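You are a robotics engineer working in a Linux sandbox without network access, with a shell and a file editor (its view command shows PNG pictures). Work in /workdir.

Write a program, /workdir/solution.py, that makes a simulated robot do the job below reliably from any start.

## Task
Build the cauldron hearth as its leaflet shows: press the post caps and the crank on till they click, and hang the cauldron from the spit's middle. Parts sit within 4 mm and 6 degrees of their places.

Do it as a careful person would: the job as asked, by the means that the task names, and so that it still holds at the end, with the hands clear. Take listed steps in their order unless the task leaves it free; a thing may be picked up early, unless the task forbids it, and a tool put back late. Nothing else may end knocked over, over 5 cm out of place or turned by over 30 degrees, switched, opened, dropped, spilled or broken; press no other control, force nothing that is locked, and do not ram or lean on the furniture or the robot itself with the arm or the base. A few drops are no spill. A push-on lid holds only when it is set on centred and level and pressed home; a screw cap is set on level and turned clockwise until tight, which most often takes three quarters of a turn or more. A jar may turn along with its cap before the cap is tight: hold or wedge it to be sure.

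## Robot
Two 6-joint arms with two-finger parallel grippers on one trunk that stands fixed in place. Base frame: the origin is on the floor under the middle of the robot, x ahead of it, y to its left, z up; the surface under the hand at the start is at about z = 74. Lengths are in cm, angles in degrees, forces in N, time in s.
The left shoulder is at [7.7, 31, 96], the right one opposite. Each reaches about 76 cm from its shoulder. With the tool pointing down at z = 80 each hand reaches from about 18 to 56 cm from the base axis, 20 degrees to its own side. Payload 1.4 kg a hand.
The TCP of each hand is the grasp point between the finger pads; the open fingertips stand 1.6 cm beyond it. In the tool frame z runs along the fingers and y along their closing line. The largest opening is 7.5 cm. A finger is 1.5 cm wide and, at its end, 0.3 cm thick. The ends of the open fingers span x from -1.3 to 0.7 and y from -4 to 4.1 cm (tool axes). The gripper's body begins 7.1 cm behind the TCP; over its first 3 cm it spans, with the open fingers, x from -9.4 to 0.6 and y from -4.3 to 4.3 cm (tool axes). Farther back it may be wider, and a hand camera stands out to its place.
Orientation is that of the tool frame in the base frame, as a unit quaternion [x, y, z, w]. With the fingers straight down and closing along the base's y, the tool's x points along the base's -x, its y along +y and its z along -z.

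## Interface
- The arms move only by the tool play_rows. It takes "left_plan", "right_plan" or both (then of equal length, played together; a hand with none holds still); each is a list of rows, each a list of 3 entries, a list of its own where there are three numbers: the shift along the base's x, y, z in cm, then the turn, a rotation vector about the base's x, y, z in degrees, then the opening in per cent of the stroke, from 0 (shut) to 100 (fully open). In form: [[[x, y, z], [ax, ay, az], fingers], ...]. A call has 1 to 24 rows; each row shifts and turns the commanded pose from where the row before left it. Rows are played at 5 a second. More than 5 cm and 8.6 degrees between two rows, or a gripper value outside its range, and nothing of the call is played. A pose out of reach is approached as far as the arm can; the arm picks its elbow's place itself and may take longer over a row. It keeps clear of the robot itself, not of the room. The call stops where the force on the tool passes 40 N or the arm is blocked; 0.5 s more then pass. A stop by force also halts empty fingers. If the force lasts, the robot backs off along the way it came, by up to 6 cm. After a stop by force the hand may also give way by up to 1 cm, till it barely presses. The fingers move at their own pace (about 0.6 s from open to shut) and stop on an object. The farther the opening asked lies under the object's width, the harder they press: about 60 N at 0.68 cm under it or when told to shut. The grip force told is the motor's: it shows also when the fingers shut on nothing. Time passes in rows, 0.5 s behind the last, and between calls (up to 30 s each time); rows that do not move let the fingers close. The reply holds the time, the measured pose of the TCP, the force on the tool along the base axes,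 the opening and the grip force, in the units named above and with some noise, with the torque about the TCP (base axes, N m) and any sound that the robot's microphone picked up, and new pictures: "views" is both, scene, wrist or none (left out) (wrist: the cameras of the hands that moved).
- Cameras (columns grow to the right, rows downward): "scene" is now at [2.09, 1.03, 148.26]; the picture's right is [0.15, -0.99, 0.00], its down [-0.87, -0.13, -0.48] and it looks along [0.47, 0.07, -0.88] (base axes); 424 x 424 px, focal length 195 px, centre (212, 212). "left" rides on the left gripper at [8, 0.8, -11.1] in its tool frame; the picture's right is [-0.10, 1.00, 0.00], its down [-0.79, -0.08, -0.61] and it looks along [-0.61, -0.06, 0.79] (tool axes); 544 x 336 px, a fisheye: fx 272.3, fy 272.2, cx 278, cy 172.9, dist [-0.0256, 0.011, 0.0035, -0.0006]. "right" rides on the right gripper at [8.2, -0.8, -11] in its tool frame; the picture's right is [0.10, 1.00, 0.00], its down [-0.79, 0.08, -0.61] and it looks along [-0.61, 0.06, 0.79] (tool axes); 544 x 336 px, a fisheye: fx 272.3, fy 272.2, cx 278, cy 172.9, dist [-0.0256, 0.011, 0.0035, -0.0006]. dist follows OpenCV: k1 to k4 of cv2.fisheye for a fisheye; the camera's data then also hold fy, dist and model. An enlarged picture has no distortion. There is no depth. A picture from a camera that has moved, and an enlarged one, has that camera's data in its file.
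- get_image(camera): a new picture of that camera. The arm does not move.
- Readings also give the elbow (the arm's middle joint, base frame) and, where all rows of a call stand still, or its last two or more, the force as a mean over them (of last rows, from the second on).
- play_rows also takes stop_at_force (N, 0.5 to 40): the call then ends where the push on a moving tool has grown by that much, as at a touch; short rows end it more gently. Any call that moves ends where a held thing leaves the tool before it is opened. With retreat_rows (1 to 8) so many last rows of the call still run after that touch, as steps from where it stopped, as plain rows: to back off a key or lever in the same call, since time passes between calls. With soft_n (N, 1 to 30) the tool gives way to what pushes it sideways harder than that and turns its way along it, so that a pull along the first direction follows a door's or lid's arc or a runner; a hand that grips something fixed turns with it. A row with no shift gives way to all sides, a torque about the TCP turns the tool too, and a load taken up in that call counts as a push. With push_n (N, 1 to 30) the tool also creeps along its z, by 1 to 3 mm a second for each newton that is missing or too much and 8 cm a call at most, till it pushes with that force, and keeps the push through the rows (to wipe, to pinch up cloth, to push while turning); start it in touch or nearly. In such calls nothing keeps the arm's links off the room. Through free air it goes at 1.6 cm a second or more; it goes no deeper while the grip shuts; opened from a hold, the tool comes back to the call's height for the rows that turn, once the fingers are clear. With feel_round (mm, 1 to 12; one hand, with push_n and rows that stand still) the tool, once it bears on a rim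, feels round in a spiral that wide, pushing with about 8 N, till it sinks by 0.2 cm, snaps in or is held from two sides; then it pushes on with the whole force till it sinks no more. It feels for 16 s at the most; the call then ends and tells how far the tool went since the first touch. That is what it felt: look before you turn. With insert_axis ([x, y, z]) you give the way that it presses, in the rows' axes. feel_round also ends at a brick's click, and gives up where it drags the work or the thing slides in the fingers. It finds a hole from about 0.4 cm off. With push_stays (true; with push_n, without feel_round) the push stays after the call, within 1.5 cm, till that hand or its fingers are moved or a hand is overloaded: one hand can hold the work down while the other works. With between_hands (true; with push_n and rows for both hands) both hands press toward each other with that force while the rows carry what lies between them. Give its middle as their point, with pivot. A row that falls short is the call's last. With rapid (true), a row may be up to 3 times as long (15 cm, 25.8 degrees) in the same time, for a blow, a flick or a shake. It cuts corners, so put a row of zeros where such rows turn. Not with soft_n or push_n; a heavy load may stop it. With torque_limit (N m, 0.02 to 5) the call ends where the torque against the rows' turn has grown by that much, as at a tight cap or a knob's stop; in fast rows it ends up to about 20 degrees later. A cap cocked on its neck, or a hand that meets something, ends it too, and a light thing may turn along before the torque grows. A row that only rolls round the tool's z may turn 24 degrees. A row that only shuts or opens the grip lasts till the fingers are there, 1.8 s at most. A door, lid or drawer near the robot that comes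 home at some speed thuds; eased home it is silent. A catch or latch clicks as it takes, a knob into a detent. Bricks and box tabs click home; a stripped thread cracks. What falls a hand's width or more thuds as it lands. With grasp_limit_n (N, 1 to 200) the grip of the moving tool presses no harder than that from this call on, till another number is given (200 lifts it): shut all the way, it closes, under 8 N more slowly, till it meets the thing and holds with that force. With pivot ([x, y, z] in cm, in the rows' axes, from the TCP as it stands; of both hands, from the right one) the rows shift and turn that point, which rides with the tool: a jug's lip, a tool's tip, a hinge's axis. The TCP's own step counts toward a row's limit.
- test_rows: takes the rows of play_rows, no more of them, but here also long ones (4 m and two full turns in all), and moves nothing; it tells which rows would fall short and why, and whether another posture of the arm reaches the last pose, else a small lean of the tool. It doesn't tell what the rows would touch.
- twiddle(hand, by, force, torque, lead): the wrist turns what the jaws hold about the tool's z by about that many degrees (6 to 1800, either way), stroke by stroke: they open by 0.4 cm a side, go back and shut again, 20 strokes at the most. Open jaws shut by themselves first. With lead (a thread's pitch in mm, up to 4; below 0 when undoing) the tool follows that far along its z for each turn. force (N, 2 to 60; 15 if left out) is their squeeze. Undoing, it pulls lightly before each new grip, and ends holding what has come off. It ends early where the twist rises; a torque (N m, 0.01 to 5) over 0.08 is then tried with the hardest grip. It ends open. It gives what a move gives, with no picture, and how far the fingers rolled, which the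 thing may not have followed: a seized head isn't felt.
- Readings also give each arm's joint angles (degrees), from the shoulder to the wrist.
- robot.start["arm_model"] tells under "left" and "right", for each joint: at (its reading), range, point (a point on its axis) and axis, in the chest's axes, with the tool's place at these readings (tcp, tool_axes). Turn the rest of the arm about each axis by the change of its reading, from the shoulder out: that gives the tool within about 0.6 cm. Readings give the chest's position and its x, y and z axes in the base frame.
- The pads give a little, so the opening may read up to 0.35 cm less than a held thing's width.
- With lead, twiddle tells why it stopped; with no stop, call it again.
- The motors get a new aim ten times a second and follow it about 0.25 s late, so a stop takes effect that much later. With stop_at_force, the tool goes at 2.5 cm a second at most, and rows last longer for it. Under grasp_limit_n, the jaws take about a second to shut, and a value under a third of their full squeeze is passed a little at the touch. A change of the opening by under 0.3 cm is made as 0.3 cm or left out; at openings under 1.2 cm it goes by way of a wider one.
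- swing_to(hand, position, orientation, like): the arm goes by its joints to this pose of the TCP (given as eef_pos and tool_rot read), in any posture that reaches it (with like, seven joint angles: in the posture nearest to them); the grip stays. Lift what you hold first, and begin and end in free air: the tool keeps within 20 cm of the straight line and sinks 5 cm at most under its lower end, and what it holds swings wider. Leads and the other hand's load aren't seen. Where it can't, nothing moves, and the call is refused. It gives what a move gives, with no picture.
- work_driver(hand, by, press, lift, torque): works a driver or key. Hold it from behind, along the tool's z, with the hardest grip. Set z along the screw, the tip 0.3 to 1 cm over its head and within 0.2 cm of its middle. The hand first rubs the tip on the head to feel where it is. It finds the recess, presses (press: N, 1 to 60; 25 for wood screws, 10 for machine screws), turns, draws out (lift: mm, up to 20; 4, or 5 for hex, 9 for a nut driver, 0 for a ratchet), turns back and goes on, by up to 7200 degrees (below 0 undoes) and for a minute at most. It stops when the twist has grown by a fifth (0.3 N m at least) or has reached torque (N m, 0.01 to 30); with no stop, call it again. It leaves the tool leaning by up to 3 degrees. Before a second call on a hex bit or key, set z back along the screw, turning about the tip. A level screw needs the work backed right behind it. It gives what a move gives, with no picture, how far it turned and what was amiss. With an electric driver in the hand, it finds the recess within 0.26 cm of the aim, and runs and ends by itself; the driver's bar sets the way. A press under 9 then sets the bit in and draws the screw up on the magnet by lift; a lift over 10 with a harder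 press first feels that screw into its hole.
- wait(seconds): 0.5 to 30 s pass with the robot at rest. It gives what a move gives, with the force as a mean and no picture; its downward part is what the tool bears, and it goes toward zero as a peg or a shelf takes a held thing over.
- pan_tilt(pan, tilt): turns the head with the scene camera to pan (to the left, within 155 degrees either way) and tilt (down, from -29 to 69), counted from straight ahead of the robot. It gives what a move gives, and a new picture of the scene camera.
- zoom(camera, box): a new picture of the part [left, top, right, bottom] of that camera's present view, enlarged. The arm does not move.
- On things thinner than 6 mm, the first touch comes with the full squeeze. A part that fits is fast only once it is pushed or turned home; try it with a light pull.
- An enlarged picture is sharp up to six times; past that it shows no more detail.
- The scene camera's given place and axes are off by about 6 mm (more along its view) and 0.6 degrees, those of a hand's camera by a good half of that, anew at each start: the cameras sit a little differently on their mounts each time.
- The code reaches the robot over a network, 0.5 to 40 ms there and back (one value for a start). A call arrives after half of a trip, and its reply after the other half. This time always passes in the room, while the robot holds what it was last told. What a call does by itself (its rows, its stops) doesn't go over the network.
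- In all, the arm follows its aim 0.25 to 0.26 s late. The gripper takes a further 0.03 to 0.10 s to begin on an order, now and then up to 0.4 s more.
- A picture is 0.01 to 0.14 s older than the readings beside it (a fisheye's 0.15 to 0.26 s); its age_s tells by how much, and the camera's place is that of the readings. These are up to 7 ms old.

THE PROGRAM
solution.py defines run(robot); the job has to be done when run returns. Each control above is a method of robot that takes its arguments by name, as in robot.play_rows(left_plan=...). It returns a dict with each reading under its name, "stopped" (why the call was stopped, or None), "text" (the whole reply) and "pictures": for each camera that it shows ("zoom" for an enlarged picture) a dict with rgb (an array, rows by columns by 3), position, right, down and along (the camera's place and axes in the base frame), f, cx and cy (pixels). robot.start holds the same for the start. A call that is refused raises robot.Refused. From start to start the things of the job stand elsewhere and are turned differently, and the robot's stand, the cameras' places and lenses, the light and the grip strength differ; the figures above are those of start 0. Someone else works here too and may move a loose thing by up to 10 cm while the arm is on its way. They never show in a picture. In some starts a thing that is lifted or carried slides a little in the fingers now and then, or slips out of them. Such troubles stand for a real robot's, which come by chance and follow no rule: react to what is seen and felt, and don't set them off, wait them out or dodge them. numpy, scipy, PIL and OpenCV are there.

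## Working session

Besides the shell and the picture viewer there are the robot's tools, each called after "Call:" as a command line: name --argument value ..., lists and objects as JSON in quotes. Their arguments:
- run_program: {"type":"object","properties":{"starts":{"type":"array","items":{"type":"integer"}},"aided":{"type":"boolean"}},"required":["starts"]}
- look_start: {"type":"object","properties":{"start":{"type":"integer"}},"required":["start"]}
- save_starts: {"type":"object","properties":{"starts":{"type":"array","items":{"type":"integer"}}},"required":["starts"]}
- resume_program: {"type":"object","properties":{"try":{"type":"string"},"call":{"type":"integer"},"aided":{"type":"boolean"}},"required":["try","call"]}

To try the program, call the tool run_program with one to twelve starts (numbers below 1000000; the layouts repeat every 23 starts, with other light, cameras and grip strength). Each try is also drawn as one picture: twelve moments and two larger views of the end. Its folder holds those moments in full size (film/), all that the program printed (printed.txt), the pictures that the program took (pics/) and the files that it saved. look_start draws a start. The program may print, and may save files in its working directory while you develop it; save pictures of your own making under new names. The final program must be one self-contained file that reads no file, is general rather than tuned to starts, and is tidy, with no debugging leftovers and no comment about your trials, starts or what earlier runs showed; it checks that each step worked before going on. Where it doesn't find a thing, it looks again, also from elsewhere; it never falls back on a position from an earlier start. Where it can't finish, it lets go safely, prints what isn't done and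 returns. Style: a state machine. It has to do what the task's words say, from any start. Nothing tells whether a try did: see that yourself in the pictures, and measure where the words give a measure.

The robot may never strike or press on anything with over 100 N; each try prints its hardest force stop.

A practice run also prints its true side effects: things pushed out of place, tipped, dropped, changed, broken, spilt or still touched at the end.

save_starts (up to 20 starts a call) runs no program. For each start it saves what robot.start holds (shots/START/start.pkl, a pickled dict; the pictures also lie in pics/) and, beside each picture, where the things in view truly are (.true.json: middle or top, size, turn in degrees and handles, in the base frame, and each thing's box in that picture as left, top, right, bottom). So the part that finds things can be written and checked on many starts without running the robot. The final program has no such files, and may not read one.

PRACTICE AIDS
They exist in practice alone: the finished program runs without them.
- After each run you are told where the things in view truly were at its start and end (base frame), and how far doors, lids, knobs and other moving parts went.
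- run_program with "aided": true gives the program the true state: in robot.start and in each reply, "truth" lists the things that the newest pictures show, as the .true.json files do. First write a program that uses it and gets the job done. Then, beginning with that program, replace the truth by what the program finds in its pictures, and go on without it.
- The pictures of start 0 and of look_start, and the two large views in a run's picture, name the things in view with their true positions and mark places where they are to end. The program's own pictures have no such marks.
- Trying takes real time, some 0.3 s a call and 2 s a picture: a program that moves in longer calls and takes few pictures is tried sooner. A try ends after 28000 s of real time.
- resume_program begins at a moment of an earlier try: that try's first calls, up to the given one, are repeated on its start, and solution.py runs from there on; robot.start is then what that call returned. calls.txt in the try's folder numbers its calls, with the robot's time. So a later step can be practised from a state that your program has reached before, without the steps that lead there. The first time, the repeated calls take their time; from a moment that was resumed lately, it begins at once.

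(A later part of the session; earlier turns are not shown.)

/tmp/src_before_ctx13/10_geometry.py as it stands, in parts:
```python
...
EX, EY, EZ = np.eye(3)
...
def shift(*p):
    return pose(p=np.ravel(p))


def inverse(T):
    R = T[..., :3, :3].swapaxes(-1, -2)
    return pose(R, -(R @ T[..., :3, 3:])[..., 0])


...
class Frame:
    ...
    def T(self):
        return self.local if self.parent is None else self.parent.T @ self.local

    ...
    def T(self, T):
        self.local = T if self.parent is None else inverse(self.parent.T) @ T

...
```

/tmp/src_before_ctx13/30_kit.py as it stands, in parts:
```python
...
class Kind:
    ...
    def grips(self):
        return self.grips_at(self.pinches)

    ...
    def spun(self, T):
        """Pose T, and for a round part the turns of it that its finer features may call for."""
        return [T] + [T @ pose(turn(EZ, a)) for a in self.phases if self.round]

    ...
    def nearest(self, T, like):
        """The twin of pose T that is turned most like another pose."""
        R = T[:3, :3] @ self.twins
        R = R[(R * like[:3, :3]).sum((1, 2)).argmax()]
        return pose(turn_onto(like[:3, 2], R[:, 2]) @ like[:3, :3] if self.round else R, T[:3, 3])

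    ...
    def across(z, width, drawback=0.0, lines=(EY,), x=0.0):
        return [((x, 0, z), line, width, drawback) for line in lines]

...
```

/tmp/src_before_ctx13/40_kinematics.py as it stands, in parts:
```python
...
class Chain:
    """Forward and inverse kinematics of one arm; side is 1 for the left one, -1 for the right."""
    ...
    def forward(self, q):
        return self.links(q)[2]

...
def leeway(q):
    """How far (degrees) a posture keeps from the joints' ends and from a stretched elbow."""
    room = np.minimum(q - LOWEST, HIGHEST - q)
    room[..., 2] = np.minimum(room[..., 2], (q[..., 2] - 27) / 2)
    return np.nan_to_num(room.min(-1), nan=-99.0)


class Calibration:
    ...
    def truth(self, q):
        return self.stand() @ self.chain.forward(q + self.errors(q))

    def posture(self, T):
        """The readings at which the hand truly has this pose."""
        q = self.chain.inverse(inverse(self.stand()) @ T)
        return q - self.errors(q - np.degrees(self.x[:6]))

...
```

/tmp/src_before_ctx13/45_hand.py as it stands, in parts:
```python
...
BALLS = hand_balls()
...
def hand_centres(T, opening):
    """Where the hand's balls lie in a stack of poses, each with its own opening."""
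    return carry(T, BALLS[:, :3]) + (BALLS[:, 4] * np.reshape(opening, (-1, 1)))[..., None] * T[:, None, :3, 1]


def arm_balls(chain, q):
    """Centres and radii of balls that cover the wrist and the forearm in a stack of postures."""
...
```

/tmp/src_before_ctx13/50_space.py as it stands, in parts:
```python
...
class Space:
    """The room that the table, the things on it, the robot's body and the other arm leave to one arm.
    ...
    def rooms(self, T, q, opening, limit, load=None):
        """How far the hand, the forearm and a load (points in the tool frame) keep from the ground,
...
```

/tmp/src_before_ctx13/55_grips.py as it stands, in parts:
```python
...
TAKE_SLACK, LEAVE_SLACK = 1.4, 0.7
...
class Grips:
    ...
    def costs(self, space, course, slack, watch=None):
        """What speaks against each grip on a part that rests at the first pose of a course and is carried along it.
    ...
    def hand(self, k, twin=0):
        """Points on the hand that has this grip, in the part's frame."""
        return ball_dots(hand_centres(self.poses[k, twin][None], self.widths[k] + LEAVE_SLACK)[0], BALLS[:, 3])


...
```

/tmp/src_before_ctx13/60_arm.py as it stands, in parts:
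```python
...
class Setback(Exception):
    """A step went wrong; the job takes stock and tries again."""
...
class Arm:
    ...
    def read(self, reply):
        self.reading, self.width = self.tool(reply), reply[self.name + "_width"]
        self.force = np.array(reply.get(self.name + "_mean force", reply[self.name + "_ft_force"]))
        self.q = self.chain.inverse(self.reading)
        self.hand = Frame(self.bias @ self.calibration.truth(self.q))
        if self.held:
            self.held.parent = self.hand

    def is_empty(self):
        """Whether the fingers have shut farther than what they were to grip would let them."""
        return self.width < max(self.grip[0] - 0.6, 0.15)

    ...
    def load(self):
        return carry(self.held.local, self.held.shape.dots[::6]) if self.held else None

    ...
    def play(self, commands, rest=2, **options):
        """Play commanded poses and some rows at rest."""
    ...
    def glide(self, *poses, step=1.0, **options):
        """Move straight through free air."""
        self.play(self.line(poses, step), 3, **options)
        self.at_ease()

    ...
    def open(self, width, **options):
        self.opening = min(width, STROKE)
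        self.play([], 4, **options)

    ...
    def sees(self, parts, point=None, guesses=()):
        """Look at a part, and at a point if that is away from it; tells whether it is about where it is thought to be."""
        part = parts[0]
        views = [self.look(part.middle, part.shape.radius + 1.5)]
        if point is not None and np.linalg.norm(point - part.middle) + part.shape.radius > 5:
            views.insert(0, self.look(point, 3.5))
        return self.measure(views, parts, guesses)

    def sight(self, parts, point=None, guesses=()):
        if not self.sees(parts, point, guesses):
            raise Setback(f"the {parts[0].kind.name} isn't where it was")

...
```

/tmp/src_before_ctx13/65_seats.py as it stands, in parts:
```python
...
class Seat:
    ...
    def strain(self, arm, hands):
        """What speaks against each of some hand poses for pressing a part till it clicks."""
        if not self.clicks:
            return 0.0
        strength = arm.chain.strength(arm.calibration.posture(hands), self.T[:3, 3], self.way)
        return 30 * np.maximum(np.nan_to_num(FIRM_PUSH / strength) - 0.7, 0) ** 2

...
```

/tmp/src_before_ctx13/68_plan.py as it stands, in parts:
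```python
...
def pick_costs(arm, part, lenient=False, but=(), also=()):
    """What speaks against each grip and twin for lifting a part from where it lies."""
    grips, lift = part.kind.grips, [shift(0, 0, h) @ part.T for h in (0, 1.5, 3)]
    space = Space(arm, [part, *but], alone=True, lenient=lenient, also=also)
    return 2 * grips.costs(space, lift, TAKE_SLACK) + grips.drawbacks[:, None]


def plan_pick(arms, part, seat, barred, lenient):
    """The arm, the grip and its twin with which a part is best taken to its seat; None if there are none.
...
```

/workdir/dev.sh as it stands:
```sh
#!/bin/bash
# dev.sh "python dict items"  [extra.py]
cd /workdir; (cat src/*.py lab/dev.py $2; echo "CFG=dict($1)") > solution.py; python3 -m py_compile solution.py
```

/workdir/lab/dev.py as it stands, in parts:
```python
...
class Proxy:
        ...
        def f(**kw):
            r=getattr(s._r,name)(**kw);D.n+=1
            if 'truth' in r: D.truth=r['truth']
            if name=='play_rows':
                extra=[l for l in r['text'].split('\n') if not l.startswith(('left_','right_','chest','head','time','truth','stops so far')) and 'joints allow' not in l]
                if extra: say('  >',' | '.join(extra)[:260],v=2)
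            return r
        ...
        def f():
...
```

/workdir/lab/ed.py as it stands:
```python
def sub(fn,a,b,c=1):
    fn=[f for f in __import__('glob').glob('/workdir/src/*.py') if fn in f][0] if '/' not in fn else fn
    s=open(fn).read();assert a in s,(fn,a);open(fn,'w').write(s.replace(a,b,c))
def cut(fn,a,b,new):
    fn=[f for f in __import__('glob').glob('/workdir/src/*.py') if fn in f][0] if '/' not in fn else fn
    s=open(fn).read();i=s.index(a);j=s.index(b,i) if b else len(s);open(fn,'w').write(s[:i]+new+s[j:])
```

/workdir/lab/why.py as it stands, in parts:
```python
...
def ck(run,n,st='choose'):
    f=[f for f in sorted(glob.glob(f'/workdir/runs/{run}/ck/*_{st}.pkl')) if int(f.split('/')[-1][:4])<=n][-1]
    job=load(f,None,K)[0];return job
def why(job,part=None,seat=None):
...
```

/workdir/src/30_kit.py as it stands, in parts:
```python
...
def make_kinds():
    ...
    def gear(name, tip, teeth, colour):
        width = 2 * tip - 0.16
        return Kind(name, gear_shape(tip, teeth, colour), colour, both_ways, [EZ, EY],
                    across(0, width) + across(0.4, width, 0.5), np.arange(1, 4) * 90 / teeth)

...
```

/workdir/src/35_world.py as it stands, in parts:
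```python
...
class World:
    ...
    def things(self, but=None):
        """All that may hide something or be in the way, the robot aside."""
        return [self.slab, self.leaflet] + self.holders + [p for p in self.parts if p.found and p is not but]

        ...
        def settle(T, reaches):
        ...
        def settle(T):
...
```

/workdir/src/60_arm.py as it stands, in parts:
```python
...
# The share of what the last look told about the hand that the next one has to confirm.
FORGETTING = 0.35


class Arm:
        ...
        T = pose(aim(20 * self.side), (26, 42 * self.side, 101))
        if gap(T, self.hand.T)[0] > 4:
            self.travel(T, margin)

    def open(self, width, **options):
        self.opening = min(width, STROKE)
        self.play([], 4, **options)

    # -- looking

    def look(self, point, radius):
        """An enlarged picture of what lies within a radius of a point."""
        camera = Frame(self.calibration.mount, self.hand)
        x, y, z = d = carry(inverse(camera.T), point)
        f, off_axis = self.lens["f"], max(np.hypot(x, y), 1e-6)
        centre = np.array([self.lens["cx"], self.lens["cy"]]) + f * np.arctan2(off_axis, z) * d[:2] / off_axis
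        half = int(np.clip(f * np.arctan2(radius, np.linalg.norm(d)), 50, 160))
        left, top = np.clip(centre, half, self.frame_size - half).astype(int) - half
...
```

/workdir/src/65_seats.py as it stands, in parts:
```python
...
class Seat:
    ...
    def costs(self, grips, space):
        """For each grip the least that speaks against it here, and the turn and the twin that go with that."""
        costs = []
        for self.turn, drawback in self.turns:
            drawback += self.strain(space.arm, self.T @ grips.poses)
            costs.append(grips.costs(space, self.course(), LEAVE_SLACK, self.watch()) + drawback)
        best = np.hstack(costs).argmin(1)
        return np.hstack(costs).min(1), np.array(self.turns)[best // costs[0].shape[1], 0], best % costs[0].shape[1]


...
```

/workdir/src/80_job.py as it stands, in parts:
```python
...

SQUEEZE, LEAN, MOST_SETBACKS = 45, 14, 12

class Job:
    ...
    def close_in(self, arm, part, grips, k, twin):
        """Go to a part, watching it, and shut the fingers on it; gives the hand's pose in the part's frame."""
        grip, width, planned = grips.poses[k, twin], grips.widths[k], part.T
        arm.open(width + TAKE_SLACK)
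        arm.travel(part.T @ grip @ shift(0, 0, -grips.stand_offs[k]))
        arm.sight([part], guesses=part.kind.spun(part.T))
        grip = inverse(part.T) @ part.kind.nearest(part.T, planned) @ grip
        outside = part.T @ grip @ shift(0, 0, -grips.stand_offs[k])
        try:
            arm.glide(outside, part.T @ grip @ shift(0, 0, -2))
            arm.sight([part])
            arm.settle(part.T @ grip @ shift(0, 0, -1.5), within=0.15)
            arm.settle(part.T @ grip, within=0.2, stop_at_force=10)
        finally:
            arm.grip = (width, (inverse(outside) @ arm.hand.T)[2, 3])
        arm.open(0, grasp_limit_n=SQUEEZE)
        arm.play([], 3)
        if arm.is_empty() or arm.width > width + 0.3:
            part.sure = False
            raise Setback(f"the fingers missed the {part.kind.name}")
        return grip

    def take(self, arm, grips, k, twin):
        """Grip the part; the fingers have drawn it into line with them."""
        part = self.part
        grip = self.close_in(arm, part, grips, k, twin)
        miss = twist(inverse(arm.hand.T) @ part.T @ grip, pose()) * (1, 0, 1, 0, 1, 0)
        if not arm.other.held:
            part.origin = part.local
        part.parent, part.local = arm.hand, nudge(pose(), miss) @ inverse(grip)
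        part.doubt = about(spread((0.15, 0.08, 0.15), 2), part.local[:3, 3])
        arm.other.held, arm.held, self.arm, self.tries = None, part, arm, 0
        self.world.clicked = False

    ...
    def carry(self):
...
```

View /tmp/o.png

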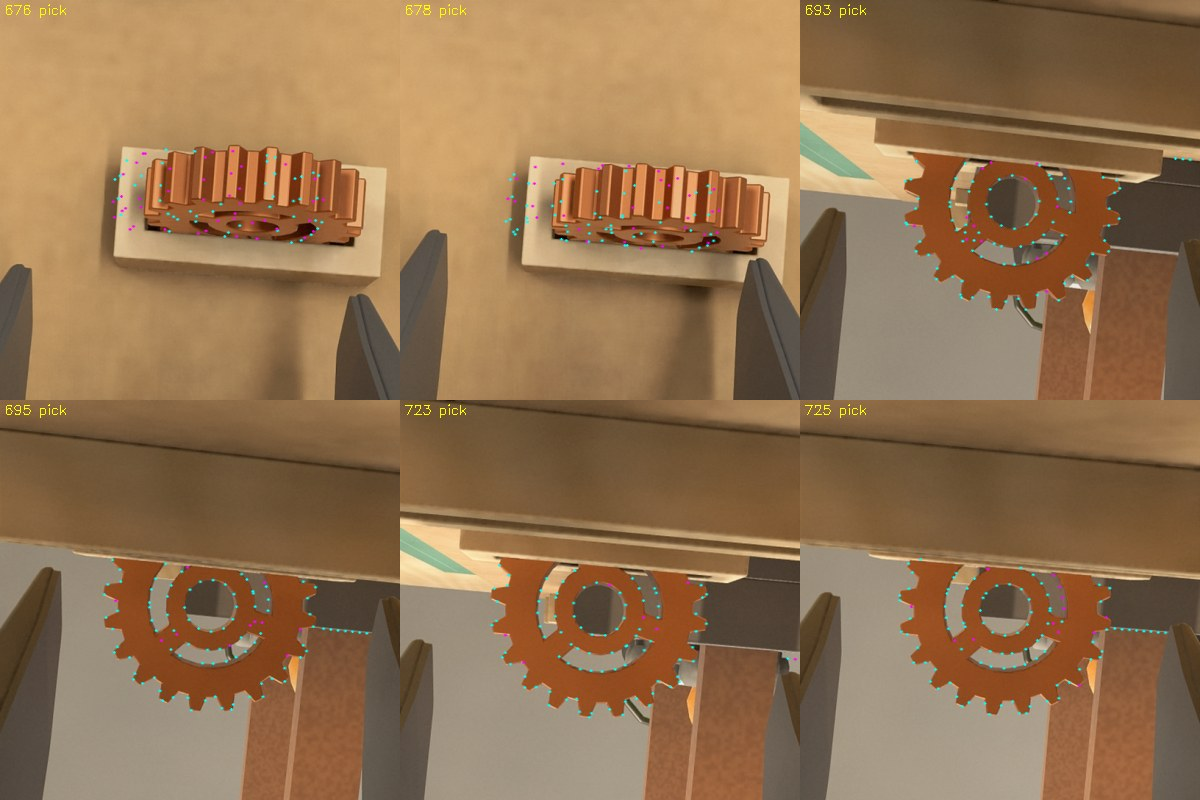

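```bash
cd /workdir && cat lab/why.py | head -30; cat > /tmp/t.py <<'E'
exec(open('/workdir/lab/why.py').read())
print=__import__('builtins').print
for run,n0,ns in (('044_start59',673,(679,680)),('044_start59',768,(775,776)),('044_start60',None,(759,760,792))):
    import glob
    if n0 is None: n0=max(int(f.split('/')[-1][:4]) for f in glob.glob('/workdir/runs/%s/ck/*_choose.pkl'%run) if int(f.split('/')[-1][:4])<755)
    try: job=ck(run,n0,'choose')
    except Exception as e:
        n0=max(int(f.split('/')[-1][:4]) for f in glob.glob('/workdir/runs/%s/ck/*_choose.pkl'%run) if int(f.split('/')[-1][:4])<=n0);job=ck(run,n0,'choose')
    if isinstance(job,tuple): job=job[0]
    arm=job.arms[1];w=job.world
    L=pickle.load(open('/workdir/runs/%s/log.pkl'%run,'rb'))
    for l in L:
        if l[0] in ns and l[1]=='right':
            q=l[3];T=arm.calibration.truth(q)
            links,sizes=arm_balls(arm.chain,q[None]);C=np.r_[hand_centres(T[None],l[7])[0],links[0]];R=np.r_[BALLS[:,3],sizes]
            out=[]
            for b in w.things():
                d=cKDTree(carry(b.T,b.shape.dots)).query(C)[0]-R;i=d.argmin()
                out.append((round(d[i],2),getattr(getattr(b,'kind',None),'name','leaflet' if b is w.leaflet else 'fixed'),carry(inverse(T),C[i]).round(1),C[i].round(1)))
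            print(run,l[0],q.round(),T[:3,3].round(1),T[:3,0].round(1),l[5]);[print('   ',o) for o in sorted(out,key=lambda o:o[0])[:3]]
E
python3 /tmp/t.py
```

```text
exec(open('/workdir/lab/d.py').read())
def ck(run,n,st='choose'):
    f=[f for f in sorted(glob.glob(f'/workdir/runs/{run}/ck/*_{st}.pkl')) if int(f.split('/')[-1][:4])<=n][-1]
    job=load(f,None,K)[0];return job
def why(job,part=None,seat=None):
    part=part or job.part;seat=seat or job.seat;G=part.kind.grips
    print(part.kind.name,part.middle,'axis',part.T[:3,2],'grips',G.poses.shape[:2])
    for a in job.arms:
        sp=Space(a,[part],alone=True,lenient=True);H=(part.T@G.poses).reshape(-1,4,4);w=np.repeat(G.widths,G.poses.shape[1]);q=a.calibration.posture(H)
        r=leeway(q)>0.5;b=r.copy();b[r]=off_body(a.chain,q[r],w[r]+1.4)>0.1
        room=np.full(len(H),-9.);room[b]=sp.rooms(H[b],q[b],w[b]+1.4,2).min(0)
        lift=[shift(0,0,h)@part.T for h in (0,1.5,3)];c=G.costs(sp,lift,TAKE_SLACK);pl=seat.costs(G,sp)[0]
        print(a.name,'reach',r.sum(),'body',b.sum(),'room',(room>-.2).sum(),'best room',room.max(),'picks',np.isfinite(c).sum(),c.min(),'places',np.isfinite(pl).sum(),'both',np.isfinite(c.min(1)+pl).sum())
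044_start59 679 [  7.  82.  29.  61.  46. 101.] [59.9 -8.7 78.5] [0.  0.8 0.6] [-11.05  -0.67   4.46]
    (np.float64(0.73), 'little gear', array([0.5, 2.6, 1.5]), array([62.5, -7.4, 77.6]))
    (np.float64(0.9), 'fixed', array([-8.1, -3.7, -5.3]), array([ 56.2, -18.3,  77.6]))
    (np.float64(1.13), 'fixed', array([-0.5,  2.6,  1.5]), array([62.5, -8.2, 77. ]))
044_start59 680 [  7.  82.  31.  60.  46. 101.] [59.7 -8.7 77.9] [0.  0.8 0.6] [-36.8   -2.5   13.44]
    (np.float64(0.33), 'little gear', array([0.5, 2.6, 1.5]), array([62.2, -7.4, 76.9]))
    (np.float64(0.38), 'fixed', array([-8.1, -3.7, -5.3]), array([ 55.9, -18.3,  76.9]))
    (np.float64(0.5), 'fixed', array([-2.7,  2.8, -1. ]), array([ 62.4, -11.4,  76.8]))
044_start59 775 [  7.  82.  27.  58.  46. 101.] [61.5 -8.4 79.9] [-0.   0.8  0.6] [-3.45 -0.12  3.14]
    (np.float64(0.83), 'little gear', array([ 0.2, -2.6,  1.4]), array([58.9, -7.4, 78.8]))
    (np.float64(2.34), 'fixed', array([-0.5, -2.6,  1.4]), array([58.9, -7.9, 78.4]))
    (np.float64(2.52), 'fixed', array([-2.7, -2.8, -1. ]), array([ 58.7, -11.1,  78.8]))
044_start59 776 [  7.  83.  31.  58.  46. 101.] [59.7 -8.7 76.9] [0.  0.8 0.6] [-19.57  -0.72   8.39]
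    (np.float64(-0.41), 'fixed', array([-3.5,  3.1, -2.1]), array([ 62.8, -12.7,  76.1]))
    (np.float64(-0.1), 'fixed', array([0.5, 2.6, 1.5]), array([62.3, -7.4, 76. ]))
    (np.float64(0.18), 'little gear', array([0.5, 2.6, 1.5]), array([62.3, -7.4, 76. ]))
044_start60 759 [ 1. 80. 28. 62. 47. 94.] [ 61.6 -14.8  81.4] [-0.1  0.8  0.6] [-4.05 -0.82  4.06]
    (np.float64(2.29), 'little gear', array([ 0.2, -2.6,  1.5]), array([ 59.1, -13.8,  80.1]))
    (np.float64(3.8), 'fixed', array([-2. , -2.8, -0.1]), array([ 59. , -16.4,  80. ]))
    (np.float64(3.91), 'fixed', array([-0.5, -2.6,  1.5]), array([ 59.1, -14.3,  79.7]))
044_start60 760 [ 1. 81. 34. 63. 47. 94.] [ 58.9 -14.9  77.6] [0.  0.8 0.6] [-19.45   0.51   7.32]
    (np.float64(0.01), 'fixed', array([-8.1, -3.8, -5.3]), array([ 55.2, -24.6,  76.6]))
    (np.float64(0.14), 'fixed', array([-2. ,  2.8, -0.1]), array([ 61.7, -16.5,  76.3]))
    (np.float64(0.96), 'fixed', array([0.5, 2.7, 1.4]), array([ 61.5, -13.6,  76.7]))
044_start60 792 [  4.  78.  34.  68.  37. -82.] [ 57.  -15.8  76.8] [-0.1 -0.6 -0.8] [-24.57   0.43   2.81]
    (np.float64(-0.06), 'crank', array([0.5, 2.6, 1.4]), array([ 54.2, -15. ,  75.9]))
    (np.float64(0.32), 'fixed', array([ 0.4, -2.7, -0.2]), array([ 59.7, -16. ,  76.2]))
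    (np.float64(1.24), 'fixed', array([-0.5, -2.6,  1.4]), array([ 59.5, -14.3,  75.9]))
```

View /workdir/runs/044_start59/film.png

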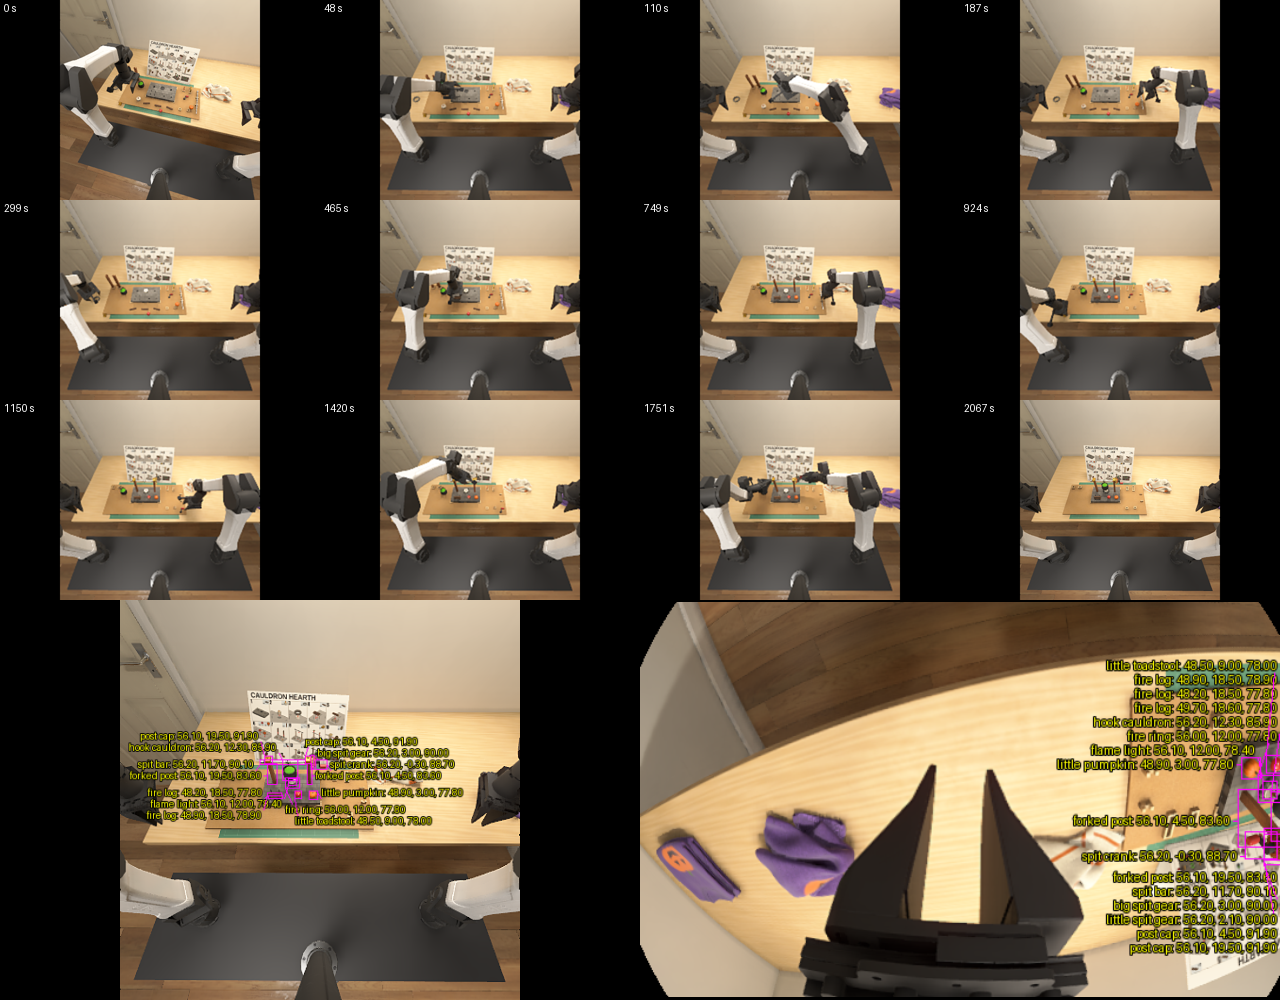

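```bash
cd /workdir && cat src/40_kinematics.py | sed -n 1,110p; cat > /tmp/t.py <<'E'
exec(open('/workdir/lab/why.py').read())
print=__import__('builtins').print
for run,a,b in (('044_start59',769,777),('044_start60',753,761),('044_start60',786,793)):
    L=pickle.load(open('/workdir/runs/%s/log.pkl'%run,'rb'));ch=Chain(-1)
    for l in L:
        if a<=l[0]<=b and l[1]=='right': print(l[0],l[3].round(1),'cmd',(ch.inverse(l[4])-l[3]).round(1),'read',ch.forward(l[3])[:3,3].round(1),'cmd',l[4][:3,3].round(1),l[5].round(),'lee %.1f'%leeway(ch.inverse(l[4])))
E
python3 /tmp/t.py
```

```text
# ---------------------------------------------------------------- kinematics

DOWN = np.diag([-1.0, 1.0, -1.0])
WRIST = np.array([-4.4, 0.0, -16.63])
UPPER_ARM, FOREARM, WRIST_LINK = 26.4, np.array([24.5, 0.0, 6.0]), 7.4
JOINT_AXES = np.array([EZ, EY, EY, EY, EX, EZ])
CROSS = np.cross(np.eye(3), JOINT_AXES[:, None])
SQUARE = np.array([0.0, 0.0, 90.0, 90.0, 90.0, 0.0])
LOWEST = np.array([-148.0, -88.0, 2.0, -88.0, 2.0, -118.0])
HIGHEST = np.array([173.0, 118.0, 175.0, 88.0, 178.0, 118.0])
# How far (degrees) each joint trails its command by friction, and for each N m of load.
DRAG = np.array([0.12, 0.3, 0.06, 0.08, 0.14, 0.12])
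GIVE = np.degrees(1 / np.array([80, 80, 80, 11, 11, 10]))
# The arm counts as blocked when its command leads by more than this (cm at the tool, degrees at a joint).
LONGEST_LEAD = 10.8, 14.0


def aim(yaw=0.0, pitch=0.0, roll=0.0):
    """A tool that points down, pitched away from the robot and turned about the vertical."""
    return turn(EZ, yaw) @ turn(EY, -pitch) @ turn(EX, roll) @ DOWN


class Chain:
    """Forward and inverse kinematics of one arm; side is 1 for the left one, -1 for the right."""

    def __init__(self, side):
        self.foot = np.array([6.0, 30.0 * side, 96.0])
        self.sense = np.array([-side, 1, 1, 1, side, side], float)

    def links(self, q):
        """A point on each joint's axis, the axes, and the pose of the TCP; for one posture or a stack."""
        a = np.radians((q - SQUARE) * self.sense)[..., None, None] * np.ones((3, 3))
        turns = np.eye(3) + np.sin(a) * CROSS + (1 - np.cos(a)) * (CROSS @ CROSS)
        R, p = np.eye(3), self.foot
        points, axes = np.zeros((2,) + q.shape + (3,))
        for k, step in enumerate((2 * EX, UPPER_ARM * EZ, FOREARM, -WRIST_LINK * EZ, 0 * EZ, -DOWN @ WRIST)):
            points[..., k, :], axes[..., k, :] = p, R @ JOINT_AXES[k] * self.sense[k]
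            R = R @ turns[..., k, :, :]
            p = p + R @ step
        return points, axes, pose(R @ DOWN, p)

    def forward(self, q):
        return self.links(q)[2]

    def torques(self, q, point, force):
        """The joints' torques (N m) with which the hand bears with a force at a point."""
        points, axes, _ = self.links(q)
        return np.cross(axes, point - points) @ force / 100

    def strength(self, q, point, way):
        """The force with which the hand can bear along a way before its command leads too far."""
        lead = GIVE * self.torques(q, point, way)
        cm = np.linalg.norm((self.forward(q + lead) - self.forward(q))[..., :3, 3], axis=-1)
        return np.minimum(LONGEST_LEAD[0] / cm, LONGEST_LEAD[1] / np.abs(lead).max(-1))

    def inverse(self, T):
        """Joint angles for a pose or a stack of poses; not a number where well out of reach."""
        R = T[..., :3, :3]
        w = T[..., :3, 3] + R @ WRIST - self.foot
        swing = np.arctan2(w[..., 1], w[..., 0])
        c, s = np.cos(swing)[..., None], np.sin(swing)[..., None]
        M = R @ DOWN
        out, side, up = c * M[..., 0, :] + s * M[..., 1, :], c * M[..., 1, :] - s * M[..., 0, :], M[..., 2, :]
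        pitch = np.arctan2(out[..., 2], up[..., 2])
        lean = np.arcsin(np.clip(-side[..., 2], -1, 1))
        roll = np.arctan2(side[..., 0], side[..., 1])
        x = np.hypot(w[..., 0], w[..., 1]) - 2 + WRIST_LINK * np.sin(pitch)
        z = w[..., 2] + WRIST_LINK * np.cos(pitch)
        lower = np.linalg.norm(FOREARM)
        cosine = (x * x + z * z - UPPER_ARM ** 2 - lower ** 2) / (2 * UPPER_ARM * lower)
        bend = np.arccos(np.where(np.abs(cosine) < 1.08, np.clip(cosine, -1, 0.99), np.nan))
        shoulder = np.arctan2(x, z) - np.arctan2(lower * np.sin(bend), UPPER_ARM + lower * np.cos(bend))
        elbow = bend - np.arctan2(FOREARM[0], FOREARM[2])
        a = np.stack([swing, shoulder, elbow, pitch - shoulder - elbow, lean, roll], -1)
        q = SQUARE + self.sense * np.degrees(a)
        q[..., 3] = (q[..., 3] + 180) % 360 - 180
        return q


def leeway(q):
    """How far (degrees) a posture keeps from the joints' ends and from a stretched elbow."""
    room = np.minimum(q - LOWEST, HIGHEST - q)
    room[..., 2] = np.minimum(room[..., 2], (q[..., 2] - 27) / 2)
    return np.nan_to_num(room.min(-1), nan=-99.0)


class Calibration:
    """What lies between an arm's readings and the truth, learnt from its camera's views of the slab.

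    The unknowns: joint offsets (6), sag under the hand's weight (6), the foot's place and tilt (6)
    and the camera's seat on the hand (6)."""

    PLAY = np.radians([0.13, 0.08, 0.08, 0.14, 0.14, 0.14])

    def __init__(self, chain, mount):
        self.chain, self.seat = chain, mount
        self.x, self.views = np.zeros(24), []
        self.prior = block_diag(np.diag(np.radians([1.5, 1.5, 1.5, 3, 3, 4]) ** 2),
                                np.diag(np.radians([0.01, 0.2, 0.2, 0.4, 0.4, 0.3]) ** 2),
                                spread(0.8, (0.15, 0.15, 0.01)), spread(0.3, 0.4))
        self.covariance = self.prior.copy()

    @property
    def mount(self):
        return nudge(self.seat, self.x[18:])

    def loads(self, q):
        points, axes, T = self.chain.links(q)
        lever = np.cross(carry(T, [(-3, 0, -8)]) - points, -EZ)
        return (lever * axes).sum(-1) / (10, 30, 30, 10, 10, 10)
769 [ 17.2  52.8  63.3  39.5  58.6 -71.9] cmd [ 0.3 -0.2  0.8 -0.6  0.7 -0. ] read [58.2 -8.5 84.3] cmd [58.  -8.4 84.1] [-1. -0. -0.] lee 18.6
770 [ 9.  64.9 47.8 52.3 51.9 27.6] cmd [ -3.4  13.5 -13.2   6.   -4.9  71.8] read [ 55.6 -10.1  83.7] cmd [ 60.3 -10.1  80.9] [ 4.  1. -0.] lee 3.8
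771 [ 6.  77.7 35.4 57.7 47.8 99.9] cmd [-0.3  0.7 -0.8  0.5 -0.8 -0.5] read [60.3 -9.9 81. ] cmd [ 60.3 -10.1  80.9] [ 2.  0. -0.] lee 3.8
773 [ 6.2 81.9 29.1 59.  47.  99.8] cmd [-0.1  2.7 -4.2  2.8 -1.1 -0.8] read [60.9 -9.4 80.4] cmd [60.6 -9.4 80. ] [-2. -0.  0.] lee -1.1
775 [  6.8  82.   27.4  57.6  46.2 100.5] cmd [-0.2  4.8 -5.5  5.1 -0.8 -0.8] read [61.6 -8.7 81.4] cmd [60.6 -8.8 79.4] [-3. -0.  3.] lee -2.6
776 [  6.8  83.3  31.3  57.7  46.3 100.6] cmd [-0.2  3.5 -9.4  5.  -0.8 -0.9] read [59.9 -8.9 78.2] cmd [60.6 -8.8 79.4] [-20.  -1.   8.] lee -2.6
777 [  6.8  83.3  32.2  57.9  46.3 100.7] cmd [-0.1  1.1 -1.8  0.6 -0.8 -0.7] read [59.5 -8.9 77.8] cmd [59.6 -8.8 77.8] [ 4. -0. -1.] lee 1.7
753 [ 41.4  43.2  58.9  45.7 110.1 -50.2] cmd [-0.1 -1.1  1.5 -0.6 -0.1 -0. ] read [52.8 -0.6 96. ] cmd [52.6 -0.8 96.1] [2. 1. 0.] lee 16.7
755 [ 41.5  42.7  59.9  45.  110.1 -50.3] cmd [-0.1 -0.6  0.5  0.2 -0.1  0.1] read [52.7 -0.6 96. ] cmd [52.6 -0.8 96.1] [1. 1. 0.] lee 16.7
756 [21.3 38.4 64.2 59.2 75.7 34.1] cmd [-20.9  38.8 -27.4   1.1 -28.8  60.8] read [47.7 -6.8 94.3] cmd [ 60.5 -15.1  81. ] [-4. -2. -1.] lee 4.9
757 [ 0.8 76.7 36.5 60.7 47.5 94.7] cmd [-0.4  0.5  0.2 -0.5 -0.6  0.2] read [ 60.5 -14.8  81.4] cmd [ 60.5 -15.1  81. ] [-1.  0. -0.] lee 4.9
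759 [ 0.9 79.6 28.4 61.9 47.  93.7] cmd [-0.1  5.7 -5.7  5.1 -0.5 -0.4] read [ 62.1 -14.6  82.6] cmd [ 60.9 -14.6  80. ] [-4. -1.  4.] lee -2.2
760 [ 0.8 80.9 34.3 62.6 47.1 93.9] cmd [ -0.    4.5 -11.6   4.3  -0.6  -0.5] read [ 59.5 -14.7  78.7] cmd [ 60.9 -14.6  80. ] [-19.   1.   7.] lee -2.2
761 [ 0.9 82.3 34.  62.6 47.  93.8] cmd [-0.2 -1.3  0.7 -0.5 -0.4  0.3] read [ 59.1 -14.6  77.5] cmd [ 59.5 -14.7  78.4] [ 5. -0. -1.] lee 3.8
786 [  0.1  39.7 104.1  34.8  78.6  75.3] cmd [-0.4  0.4 -0.1  0.2  0.6  0.6] read [ 43.6 -22.4  77.2] cmd [ 43.5 -22.9  76.9] [ 1. -0. -0.] lee 38.5
787 [ -0.   39.7 104.1  34.9  78.5  75.3] cmd [-0.2  0.4 -0.  -0.   0.6  0.6] read [ 43.6 -22.6  77.2] cmd [ 43.5 -22.9  76.9] [-0.  0.  0.] lee 38.5
788 [ -0.7  36.3 102.4  40.2  78.6  74.7] cmd [-0.3  0.  -0.6  0.6  0.8  0.6] read [ 43.7 -23.   80. ] cmd [ 43.9 -23.4  80.1] [-0.  0. -1.] lee 37.4
789 [ -0.8  36.3 102.3  40.2  78.5  74.6] cmd [-0.3  0.  -0.5  0.5  0.9  0.6] read [ 43.7 -23.   80. ] cmd [ 43.9 -23.4  80.1] [ 0. -0. -0.] lee 37.4
790 [  2.   58.8  55.1  61.2  55.4 -13.4] cmd [  2.3  19.2 -27.2   4.1 -17.9 -67.3] read [ 52.7 -19.8  83.3] cmd [ 60.6 -15.3  79.6] [-4.  1.  0.] lee 0.5
791 [  4.6  76.7  30.2  67.2  37.2 -81.6] cmd [-0.3  1.4 -2.3 -1.9  0.3  0.9] read [ 59.3 -15.1  79.8] cmd [ 60.6 -15.3  79.6] [-11.  -0.   3.] lee 0.5
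792 [  4.5  77.6  33.6  68.2  36.6 -81.7] cmd [-0.2  0.5 -5.6 -2.9  0.9  1. ] read [ 57.4 -15.2  77.6] cmd [ 60.6 -15.3  79.6] [-25.   0.   3.] lee 0.5
793 [ -8.1  31.1  71.1  71.4  68.7 -43.2] cmd [-23.2 -32.6  28.1   6.3  19.4  36.7] read [ 46.4 -32.5  95.1] cmd [ 26.5 -42.4 100.8] [ 3. -0.  1.] lee 10.3
```

```bash
cd /workdir && cat > /tmp/t.py <<'E'
exec(open('/workdir/lab/why.py').read())
print=__import__('builtins').print
R=[]
for f in glob.glob('/workdir/runs/0[34]*/log.pkl'):
    L=pickle.load(open(f,'rb'));ch={'left':Chain(1),'right':Chain(-1)}
    for i,l in enumerate(L):
        if l[3][2]<45:
            c=ch[l[1]];qc=c.inverse(l[4]);e=c.forward(l[3])[:3,3]-l[4][:3,3]
            if np.abs(qc-l[3])[[0,5]].max()<3: R.append((qc[2],l[3][2],np.linalg.norm(e),l[2],f.split('/')[-2],l[0],l[5][0],l[3][1],e))
for a in (15,22,24,26,27,28,29,30,31,32,34,36,40):
    b={15:22,22:24,24:26,32:34,34:36,36:40,40:45}.get(a,a+1)
    S=[r for r in R if a<=r[0]<b and r[3] in('pick','carry','check','choose','inspect','review','calibrate','clear_away','plumb','set_down')]
    if S: print(a,len(S),'read q2',np.percentile([r[1] for r in S],[0,50,100]).round(1),'err',np.percentile([r[2] for r in S],[50,90,100]).round(2),'Fx',np.percentile([r[6] for r in S],[0,50]).round())
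for r in sorted([r for r in R if r[0]<31 and r[3] in('pick','carry','check','choose','inspect','review','calibrate','clear_away','plumb','set_down')],key=lambda r:r[0])[:40]: print(r[4],r[5],r[3],np.round([r[0],r[1],r[7],r[6]],1),r[8].round(1))
E
python3 /tmp/t.py
```

```text
15 41 read q2 [21.9 21.9 31.3] err [0.96 1.9  2.78] Fx [-20.   0.]
22 7 read q2 [21.9 22.6 34.3] err [0.63 2.32 2.91] Fx [-37.  -1.]
24 22 read q2 [21.9 23.  30. ] err [0.69 1.31 1.56] Fx [-11.   0.]
26 4 read q2 [21.9 23.5 26.2] err [0.52 0.84 0.97] Fx [-1.  1.]
27 3 read q2 [29.9 30.2 33.6] err [1.27 3.29 3.79] Fx [-25. -11.]
28 4 read q2 [27.  28.7 29.7] err [1.12 1.17 1.18] Fx [-3. -1.]
29 5 read q2 [28.3 29.6 33.9] err [0.76 0.99 1.04] Fx [-2. -1.]
30 4 read q2 [29.1 30.  32.7] err [0.36 0.67 0.79] Fx [-3. -2.]
31 10 read q2 [27.4 32.2 34.1] err [0.83 0.88 1.  ] Fx [-4. -0.]
32 28 read q2 [29.4 33.1 38.7] err [0.49 0.88 1.07] Fx [-5. -0.]
34 48 read q2 [32.2 35.2 38.3] err [0.31 0.78 1.24] Fx [-4. -1.]
36 191 read q2 [30.7 38.6 44.6] err [0.3  0.75 3.55] Fx [-5. -1.]
40 277 read q2 [37.6 42.6 45. ] err [0.33 0.71 3.11] Fx [-5. -1.]
034_start94 674 pick [21.9 21.9 76.   0.2] [-0.  -0.2  0.6]
034_start94 685 pick [21.9 23.1 75.8 -0.5] [ 0.1 -0.3 -0.3]
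031_start48 552 pick [21.9 22.6 77.6 -0.2] [-0.1 -0.2  0.1]
031_start48 553 pick [21.9 21.9 77.1 -0.2] [-0.1 -0.2  0. ]
031_start48 554 pick [21.9 21.9 77.3 -0.6] [ 0.1 -0.2  0.5]
031_start48 559 pick [21.9 21.9 76.   0.2] [-0.2 -0.2 -0.9]
031_start48 588 pick [21.9 22.6 85.4  1.6] [ 0.  -0.4  0.4]
031_start48 590 pick [21.9 21.9 86.8  1.3] [-0.3 -0.4 -0. ]
031_start48 591 pick [21.9 21.9 86.  -0.9] [-0.2 -0.2  0. ]
031_start48 592 pick [21.9 21.9 86.7 -0.1] [-0.1 -0.2  0.1]
031_start48 593 pick [21.9 21.9 86.7  0.4] [-0.2 -0.2 -0.2]
031_start48 594 pick [21.9 21.9 85.6 -1.5] [-0.1 -0.2  0.4]
031_start48 595 pick [21.9 21.9 87.2 -0.5] [-0.1 -0.7  1. ]
031_start48 596 pick [21.9 21.9 87.3 -0.2] [-0.  -1.   1.2]
031_start48 597 pick [21.9 21.9 87.4 -2.1] [ 0.  -1.2  1.4]
031_start48 598 pick [21.9 21.9 87.5 -1.2] [ 0.2 -0.7  1.3]
031_start48 599 pick [21.9 21.9 87.5  0.1] [ 0.3 -0.2  1.3]
031_start48 600 pick [21.9 21.9 87.6  0.1] [ 0.4 -0.1  1.6]
031_start48 601 pick [21.9 21.9 87.5 -2.4] [ 0.4 -0.1  1.6]
031_start48 602 pick [21.9 21.9 85.5  0.9] [-0.5 -0.4 -0.5]
037_start117 719 pick [21.9 23.4 75.3  2.1] [ 0.4 -0.4  0.4]
037_start117 721 pick [21.9 24.7 75.4 -0.6] [ 0.4 -0.5  0.6]
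037_start117 722 pick [21.9 21.9 77.4  0.1] [ 0.1 -0.5  0.1]
037_start117 723 pick [21.9 21.9 76.9  0.4] [ 0.1 -0.4 -0.1]
037_start117 730 pick [21.9 26.8 72.2 -1. ] [-0.1 -0.4 -0.5]
037_start117 764 pick [21.9 21.9 86.9  0.6] [-0.4 -0.5 -0.8]
037_start117 765 pick [21.9 21.9 86.   1. ] [-0.3 -0.5 -0.4]
037_start117 766 pick [21.9 21.9 86.5  1. ] [-0.1 -0.5 -0.1]
037_start117 777 pick [21.9 29.4 82.   1.5] [-1.5 -0.5 -1.3]
037_start117 778 pick [21.9 29.4 82.  -0.2] [-1.5 -0.5 -1.3]
034_start93 621 pick [21.9 25.3 84.7 -2.9] [ 1.  -0.3 -0.7]
034_start93 623 pick [21.9 23.2 85.9  0.3] [ 1.7 -0.3 -0.8]
034_start93 624 pick [21.9 24.4 85.8 -1.3] [ 1.7 -0.2 -0.8]
034_start93 625 pick [21.9 25.4 85.8  1.6] [ 1.1 -0.1 -1. ]
034_start93 626 pick [21.9 26.1 85.4  1.9] [ 1.3 -0.2 -0.7]
034_start93 627 pick [21.9 25.5 85.8  2.1] [ 1.1 -0.1 -0.7]
034_start93 628 pick [21.9 21.9 87.7  0.6] [ 2.5 -1.2  0.4]
034_start93 632 pick [21.9 25.5 82.8 -0.5] [1.  0.1 0.7]
044_start59 775 pick [21.9 27.4 82.  -3.4] [1.  0.1 2. ]
044_start59 776 pick [ 21.9  31.3  83.3 -19.6] [-0.7 -0.1 -1.2]
```

```bash
cd /workdir && cat > /tmp/t.py <<'E'
exec(open('/workdir/lab/why.py').read())
print=__import__('builtins').print
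job=ck('044_start59',673);part=[p for p in job.world.parts if p.kind.name=='little gear'][0];seat=job.seats[13];G=part.kind.grips;a=job.arms[1]
for len_ in (False,True):
    pc=pick_costs(a,part,len_);pl=seat.costs(G,Space(a,[part],alone=True,lenient=len_))[0]
    tot=pc+np.minimum(pl,30)[:,None];print(len_,np.isfinite(pc).sum(),np.isfinite(pl).sum())
    sp=Space(a,[part],alone=True)
    for i in np.argsort(tot.ravel())[:14]:
        k,t=np.unravel_index(i,tot.shape);T=part.T@G.poses[k,t];q=a.calibration.posture(T[None])
        if np.isfinite(tot[k,t]): print('  z',T[:3,2].round(2),'x',T[:3,0].round(1),'pad',carry(G.poses[k,0],(0,0,.9)).round(1),'q2 %.0f'%q[0,2],'room',sp.rooms(T[None],q,G.widths[k],2).ravel().round(2),'pick %.1f place %.1f'%(pc[k,t],pl[k]))
E
python3 /tmp/t.py
```

```text
False 0 56
True 16 200
  z [ 0.    0.64 -0.77] x [0.  0.8 0.6] pad [-0.3  0.   0.6] q2 33 room [0.12 0.15] pick 14.1 place 5.2
  z [ 0.    0.64 -0.77] x [0.  0.8 0.6] pad [0.  0.  0.4] q2 33 room [-0.15 -0.13] pick 14.3 place 6.5
  z [ 0.    0.77 -0.64] x [-0.  -0.6 -0.8] pad [0.2 0.  0.7] q2 35 room [0.09 0.12] pick 14.2 place 6.9
  z [ 0.    0.77 -0.64] x [-0.  -0.6 -0.8] pad [0.  0.  0.4] q2 35 room [-0.14 -0.06] pick 13.5 place 8.2
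  z [ 0.    0.64 -0.77] x [0.  0.8 0.6] pad [ 0.3  0.  -0.2] q2 33 room [0.12 0.16] pick 13.7 place 8.4
  z [ 0.    0.64 -0.77] x [0.  0.8 0.6] pad [-0.3  0.   0.2] q2 33 room [0.12 0.16] pick 13.7 place 8.4
  z [ 0.    0.64 -0.77] x [0.  0.8 0.6] pad [0. 0. 0.] q2 32 room [-0.15 -0.05] pick 13.9 place 8.5
  z [ 0.    0.64 -0.77] x [0.  0.8 0.6] pad [0. 0. 0.] q2 32 room [-0.15 -0.05] pick 13.9 place 8.5
  z [ 0.    0.64 -0.77] x [0.  0.8 0.6] pad [0.3 0.  0.2] q2 32 room [0.12 0.13] pick 14.3 place 8.6
  z [ 0.    0.77 -0.64] x [-0.  -0.6 -0.8] pad [0. 0. 0.] q2 34 room [-0.14 -0.09] pick 13.2 place 9.8
  z [ 0.    0.77 -0.64] x [-0.  -0.6 -0.8] pad [0. 0. 0.] q2 34 room [-0.14 -0.09] pick 13.2 place 9.8
  z [ 0.    0.77 -0.64] x [-0.  -0.6 -0.8] pad [-0.2  0.  -0.3] q2 34 room [0.09 0.11] pick 13.8 place 9.3
  z [ 0.    0.77 -0.64] x [-0.  -0.6 -0.8] pad [0.2 0.  0.3] q2 34 room [0.09 0.11] pick 13.8 place 9.3
  z [ 0.    0.64 -0.77] x [0.  0.8 0.6] pad [0.  0.  0.4] q2 32 room [-0.15 -0.11] pick 14.5 place 8.7
```

```bash
cd /workdir && python3 - <<'E'
exec(open('lab/ed.py').read())
sub('30_','''across(0, width) + across(0.4, width, 0.5), np.arange''','''across(0, width) + across(0.4, width, 0.5) + across(0, 0.79, 1, [EZ], tip - 0.7),
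                    np.arange''')
sub('65_','''        costs = []
        for self.turn, drawback in self.turns:
            drawback += self.strain(space.arm, self.T @ grips.poses)
''','''        costs, finger_first = [], np.abs(grips.poses[..., :3, 1] @ self.local_way) > 0.9
        for self.turn, drawback in self.turns:
            drawback += self.strain(space.arm, self.T @ grips.poses) + np.where(finger_first, np.inf, 0)
''')
cut('80_','''        arm.sight([part], guesses=part.kind.spun(part.T))
        grip = inverse''','''    def take(self''','''        if not arm.sees([part], guesses=part.kind.spun(part.T)) or part.backing < 0.63:
            arm.sight([part], guesses=[shift(cm * arm.hand.T[:3, 1]) @ T for cm in (0, 0.55, -0.55)
                                       for T in part.kind.spun(part.T)])
        grip = inverse(part.T) @ part.kind.nearest(part.T, planned) @ grip
        outside = part.T @ grip @ shift(0, 0, -grips.stand_offs[k])
        try:
            arm.glide(outside, part.T @ grip @ shift(0, 0, -2))
            arm.sight([part])
            arm.settle(part.T @ grip @ shift(0, 0, -1.5), within=0.15)
            arm.settle(part.T @ grip, within=0.2, stop_at_force=10)
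        finally:
            arm.grip = (width, (inverse(outside) @ arm.hand.T)[2, 3])
        if not arm.shut():
            part.sure = False
            raise Setback(f"the fingers missed the {part.kind.name}")
        return grip

''')
sub('60_','''    # -- looking
''','''    def shut(self):
        """Shut the fingers, and again a little higher if they catch on something wider; tells whether they have the part."""
        for attempt in range(3):
            if attempt:
                self.open(self.grip[0] + TAKE_SLACK + 0.2)
                self.settle(shift(0, 0, 0.2) @ self.hand.T, within=0.1)
            self.open(0, grasp_limit_n=SQUEEZE)
            self.play([], 3)
            if self.width < self.grip[0] + 0.3:
                return not self.is_empty()
        return False

    # -- looking
''')
sub('80_','SQUEEZE, LEAN, MOST_SETBACKS = 45, 14, 12','LEAN, MOST_SETBACKS = 14, 12')
sub('60_','''FORGETTING = 0.35
''','''FORGETTING = 0.35
SQUEEZE = 45
''')
E
./dev.sh "v=0"; cat > /tmp/t.py <<'E'
exec(open('/workdir/lab/why.py').read())
print=__import__('builtins').print
import time
for run,n in (('044_start59',640),('044_start60',725),('044_start58',560),('044_start62',640)):
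  job=ck(run,n)
  for i in (12,13):
    seat=job.seats[i];part=[p for p in job.world.parts if p.kind is seat.kind][0];G=part.kind.grips
    if part.seat: continue
    t=time.time();r=plan_pick(job.arms,part,seat,[],False)
    print(run,job.seat.kind.name,part.kind.name,G.poses.shape,r and (r[0].name,G.widths[r[1]],(part.T@G.poses[r[1],r[2]])[:3,2].round(1),carry(part.T@G.poses[r[1],r[2]],(0,0,1.6))-part.middle),'%.1fs'%(time.time()-t))
E
python3 /tmp/t.py; ls runs/044_start59/ck | tr '\n' ' ' | cut -c1000-1900
```

```text
044_start59 cap big gear (324, 48, 4, 4) ('right', np.float64(5.03), array([ 0.3,  0.2, -1. ]), array([ 0.09, -0.34, -0.33])) 7.0s
044_start59 cap little gear (324, 48, 4, 4) ('left', np.float64(0.79), array([ 0.8, -0. , -0.6]), array([ 0.29, -0.  ,  0.66])) 20.1s
044_start60 cap big gear (324, 48, 4, 4) ('right', np.float64(5.03), array([ 0.3, -0. , -1. ]), array([ 0.09, -0.  , -0.34])) 6.5s
044_start60 cap little gear (324, 48, 4, 4) ('right', np.float64(3.4299999999999997), array([ 0. ,  0.8, -0.6]), array([ 0.  ,  0.27, -0.22])) 12.6s
044_start58 big gear little gear (324, 48, 4, 4) ('right', np.float64(3.4299999999999997), array([-0. ,  0.2, -1. ]), array([ 0.  , -0.34, -0.34])) 5.0s
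044_start62 cap big gear (324, 48, 4, 4) ('right', np.float64(5.03), array([ 0.,  0., -1.]), array([ 0. ,  0. , -0.7])) 6.6s
044_start62 cap little gear (324, 48, 4, 4) ('right', np.float64(3.4299999999999997), array([-0. ,  0.3, -0.9]), array([ 0.  , -0.28, -0.33])) 5.6s
pkl 0730_recover.pkl 0738_choose.pkl 0755_recover.pkl 0763_choose.pkl 0776_recover.pkl 0784_choose.pkl 0784_recover.pkl 0788_choose.pkl 0810_recover.pkl 0818_choose.pkl 0835_recover.pkl 0843_choose.pkl 0860_carry.pkl 0863_insert.pkl 0876_push.pkl 0883_choose.pkl 0900_carry.pkl 0913_insert.pkl 0934_push.pkl 0993_recover.pkl 0999_choose.pkl 1026_choose.pkl 1038_carry.pkl 1047_choose.pkl 1065_carry.pkl 1067_hang.pkl 1090_choose.pkl 
```

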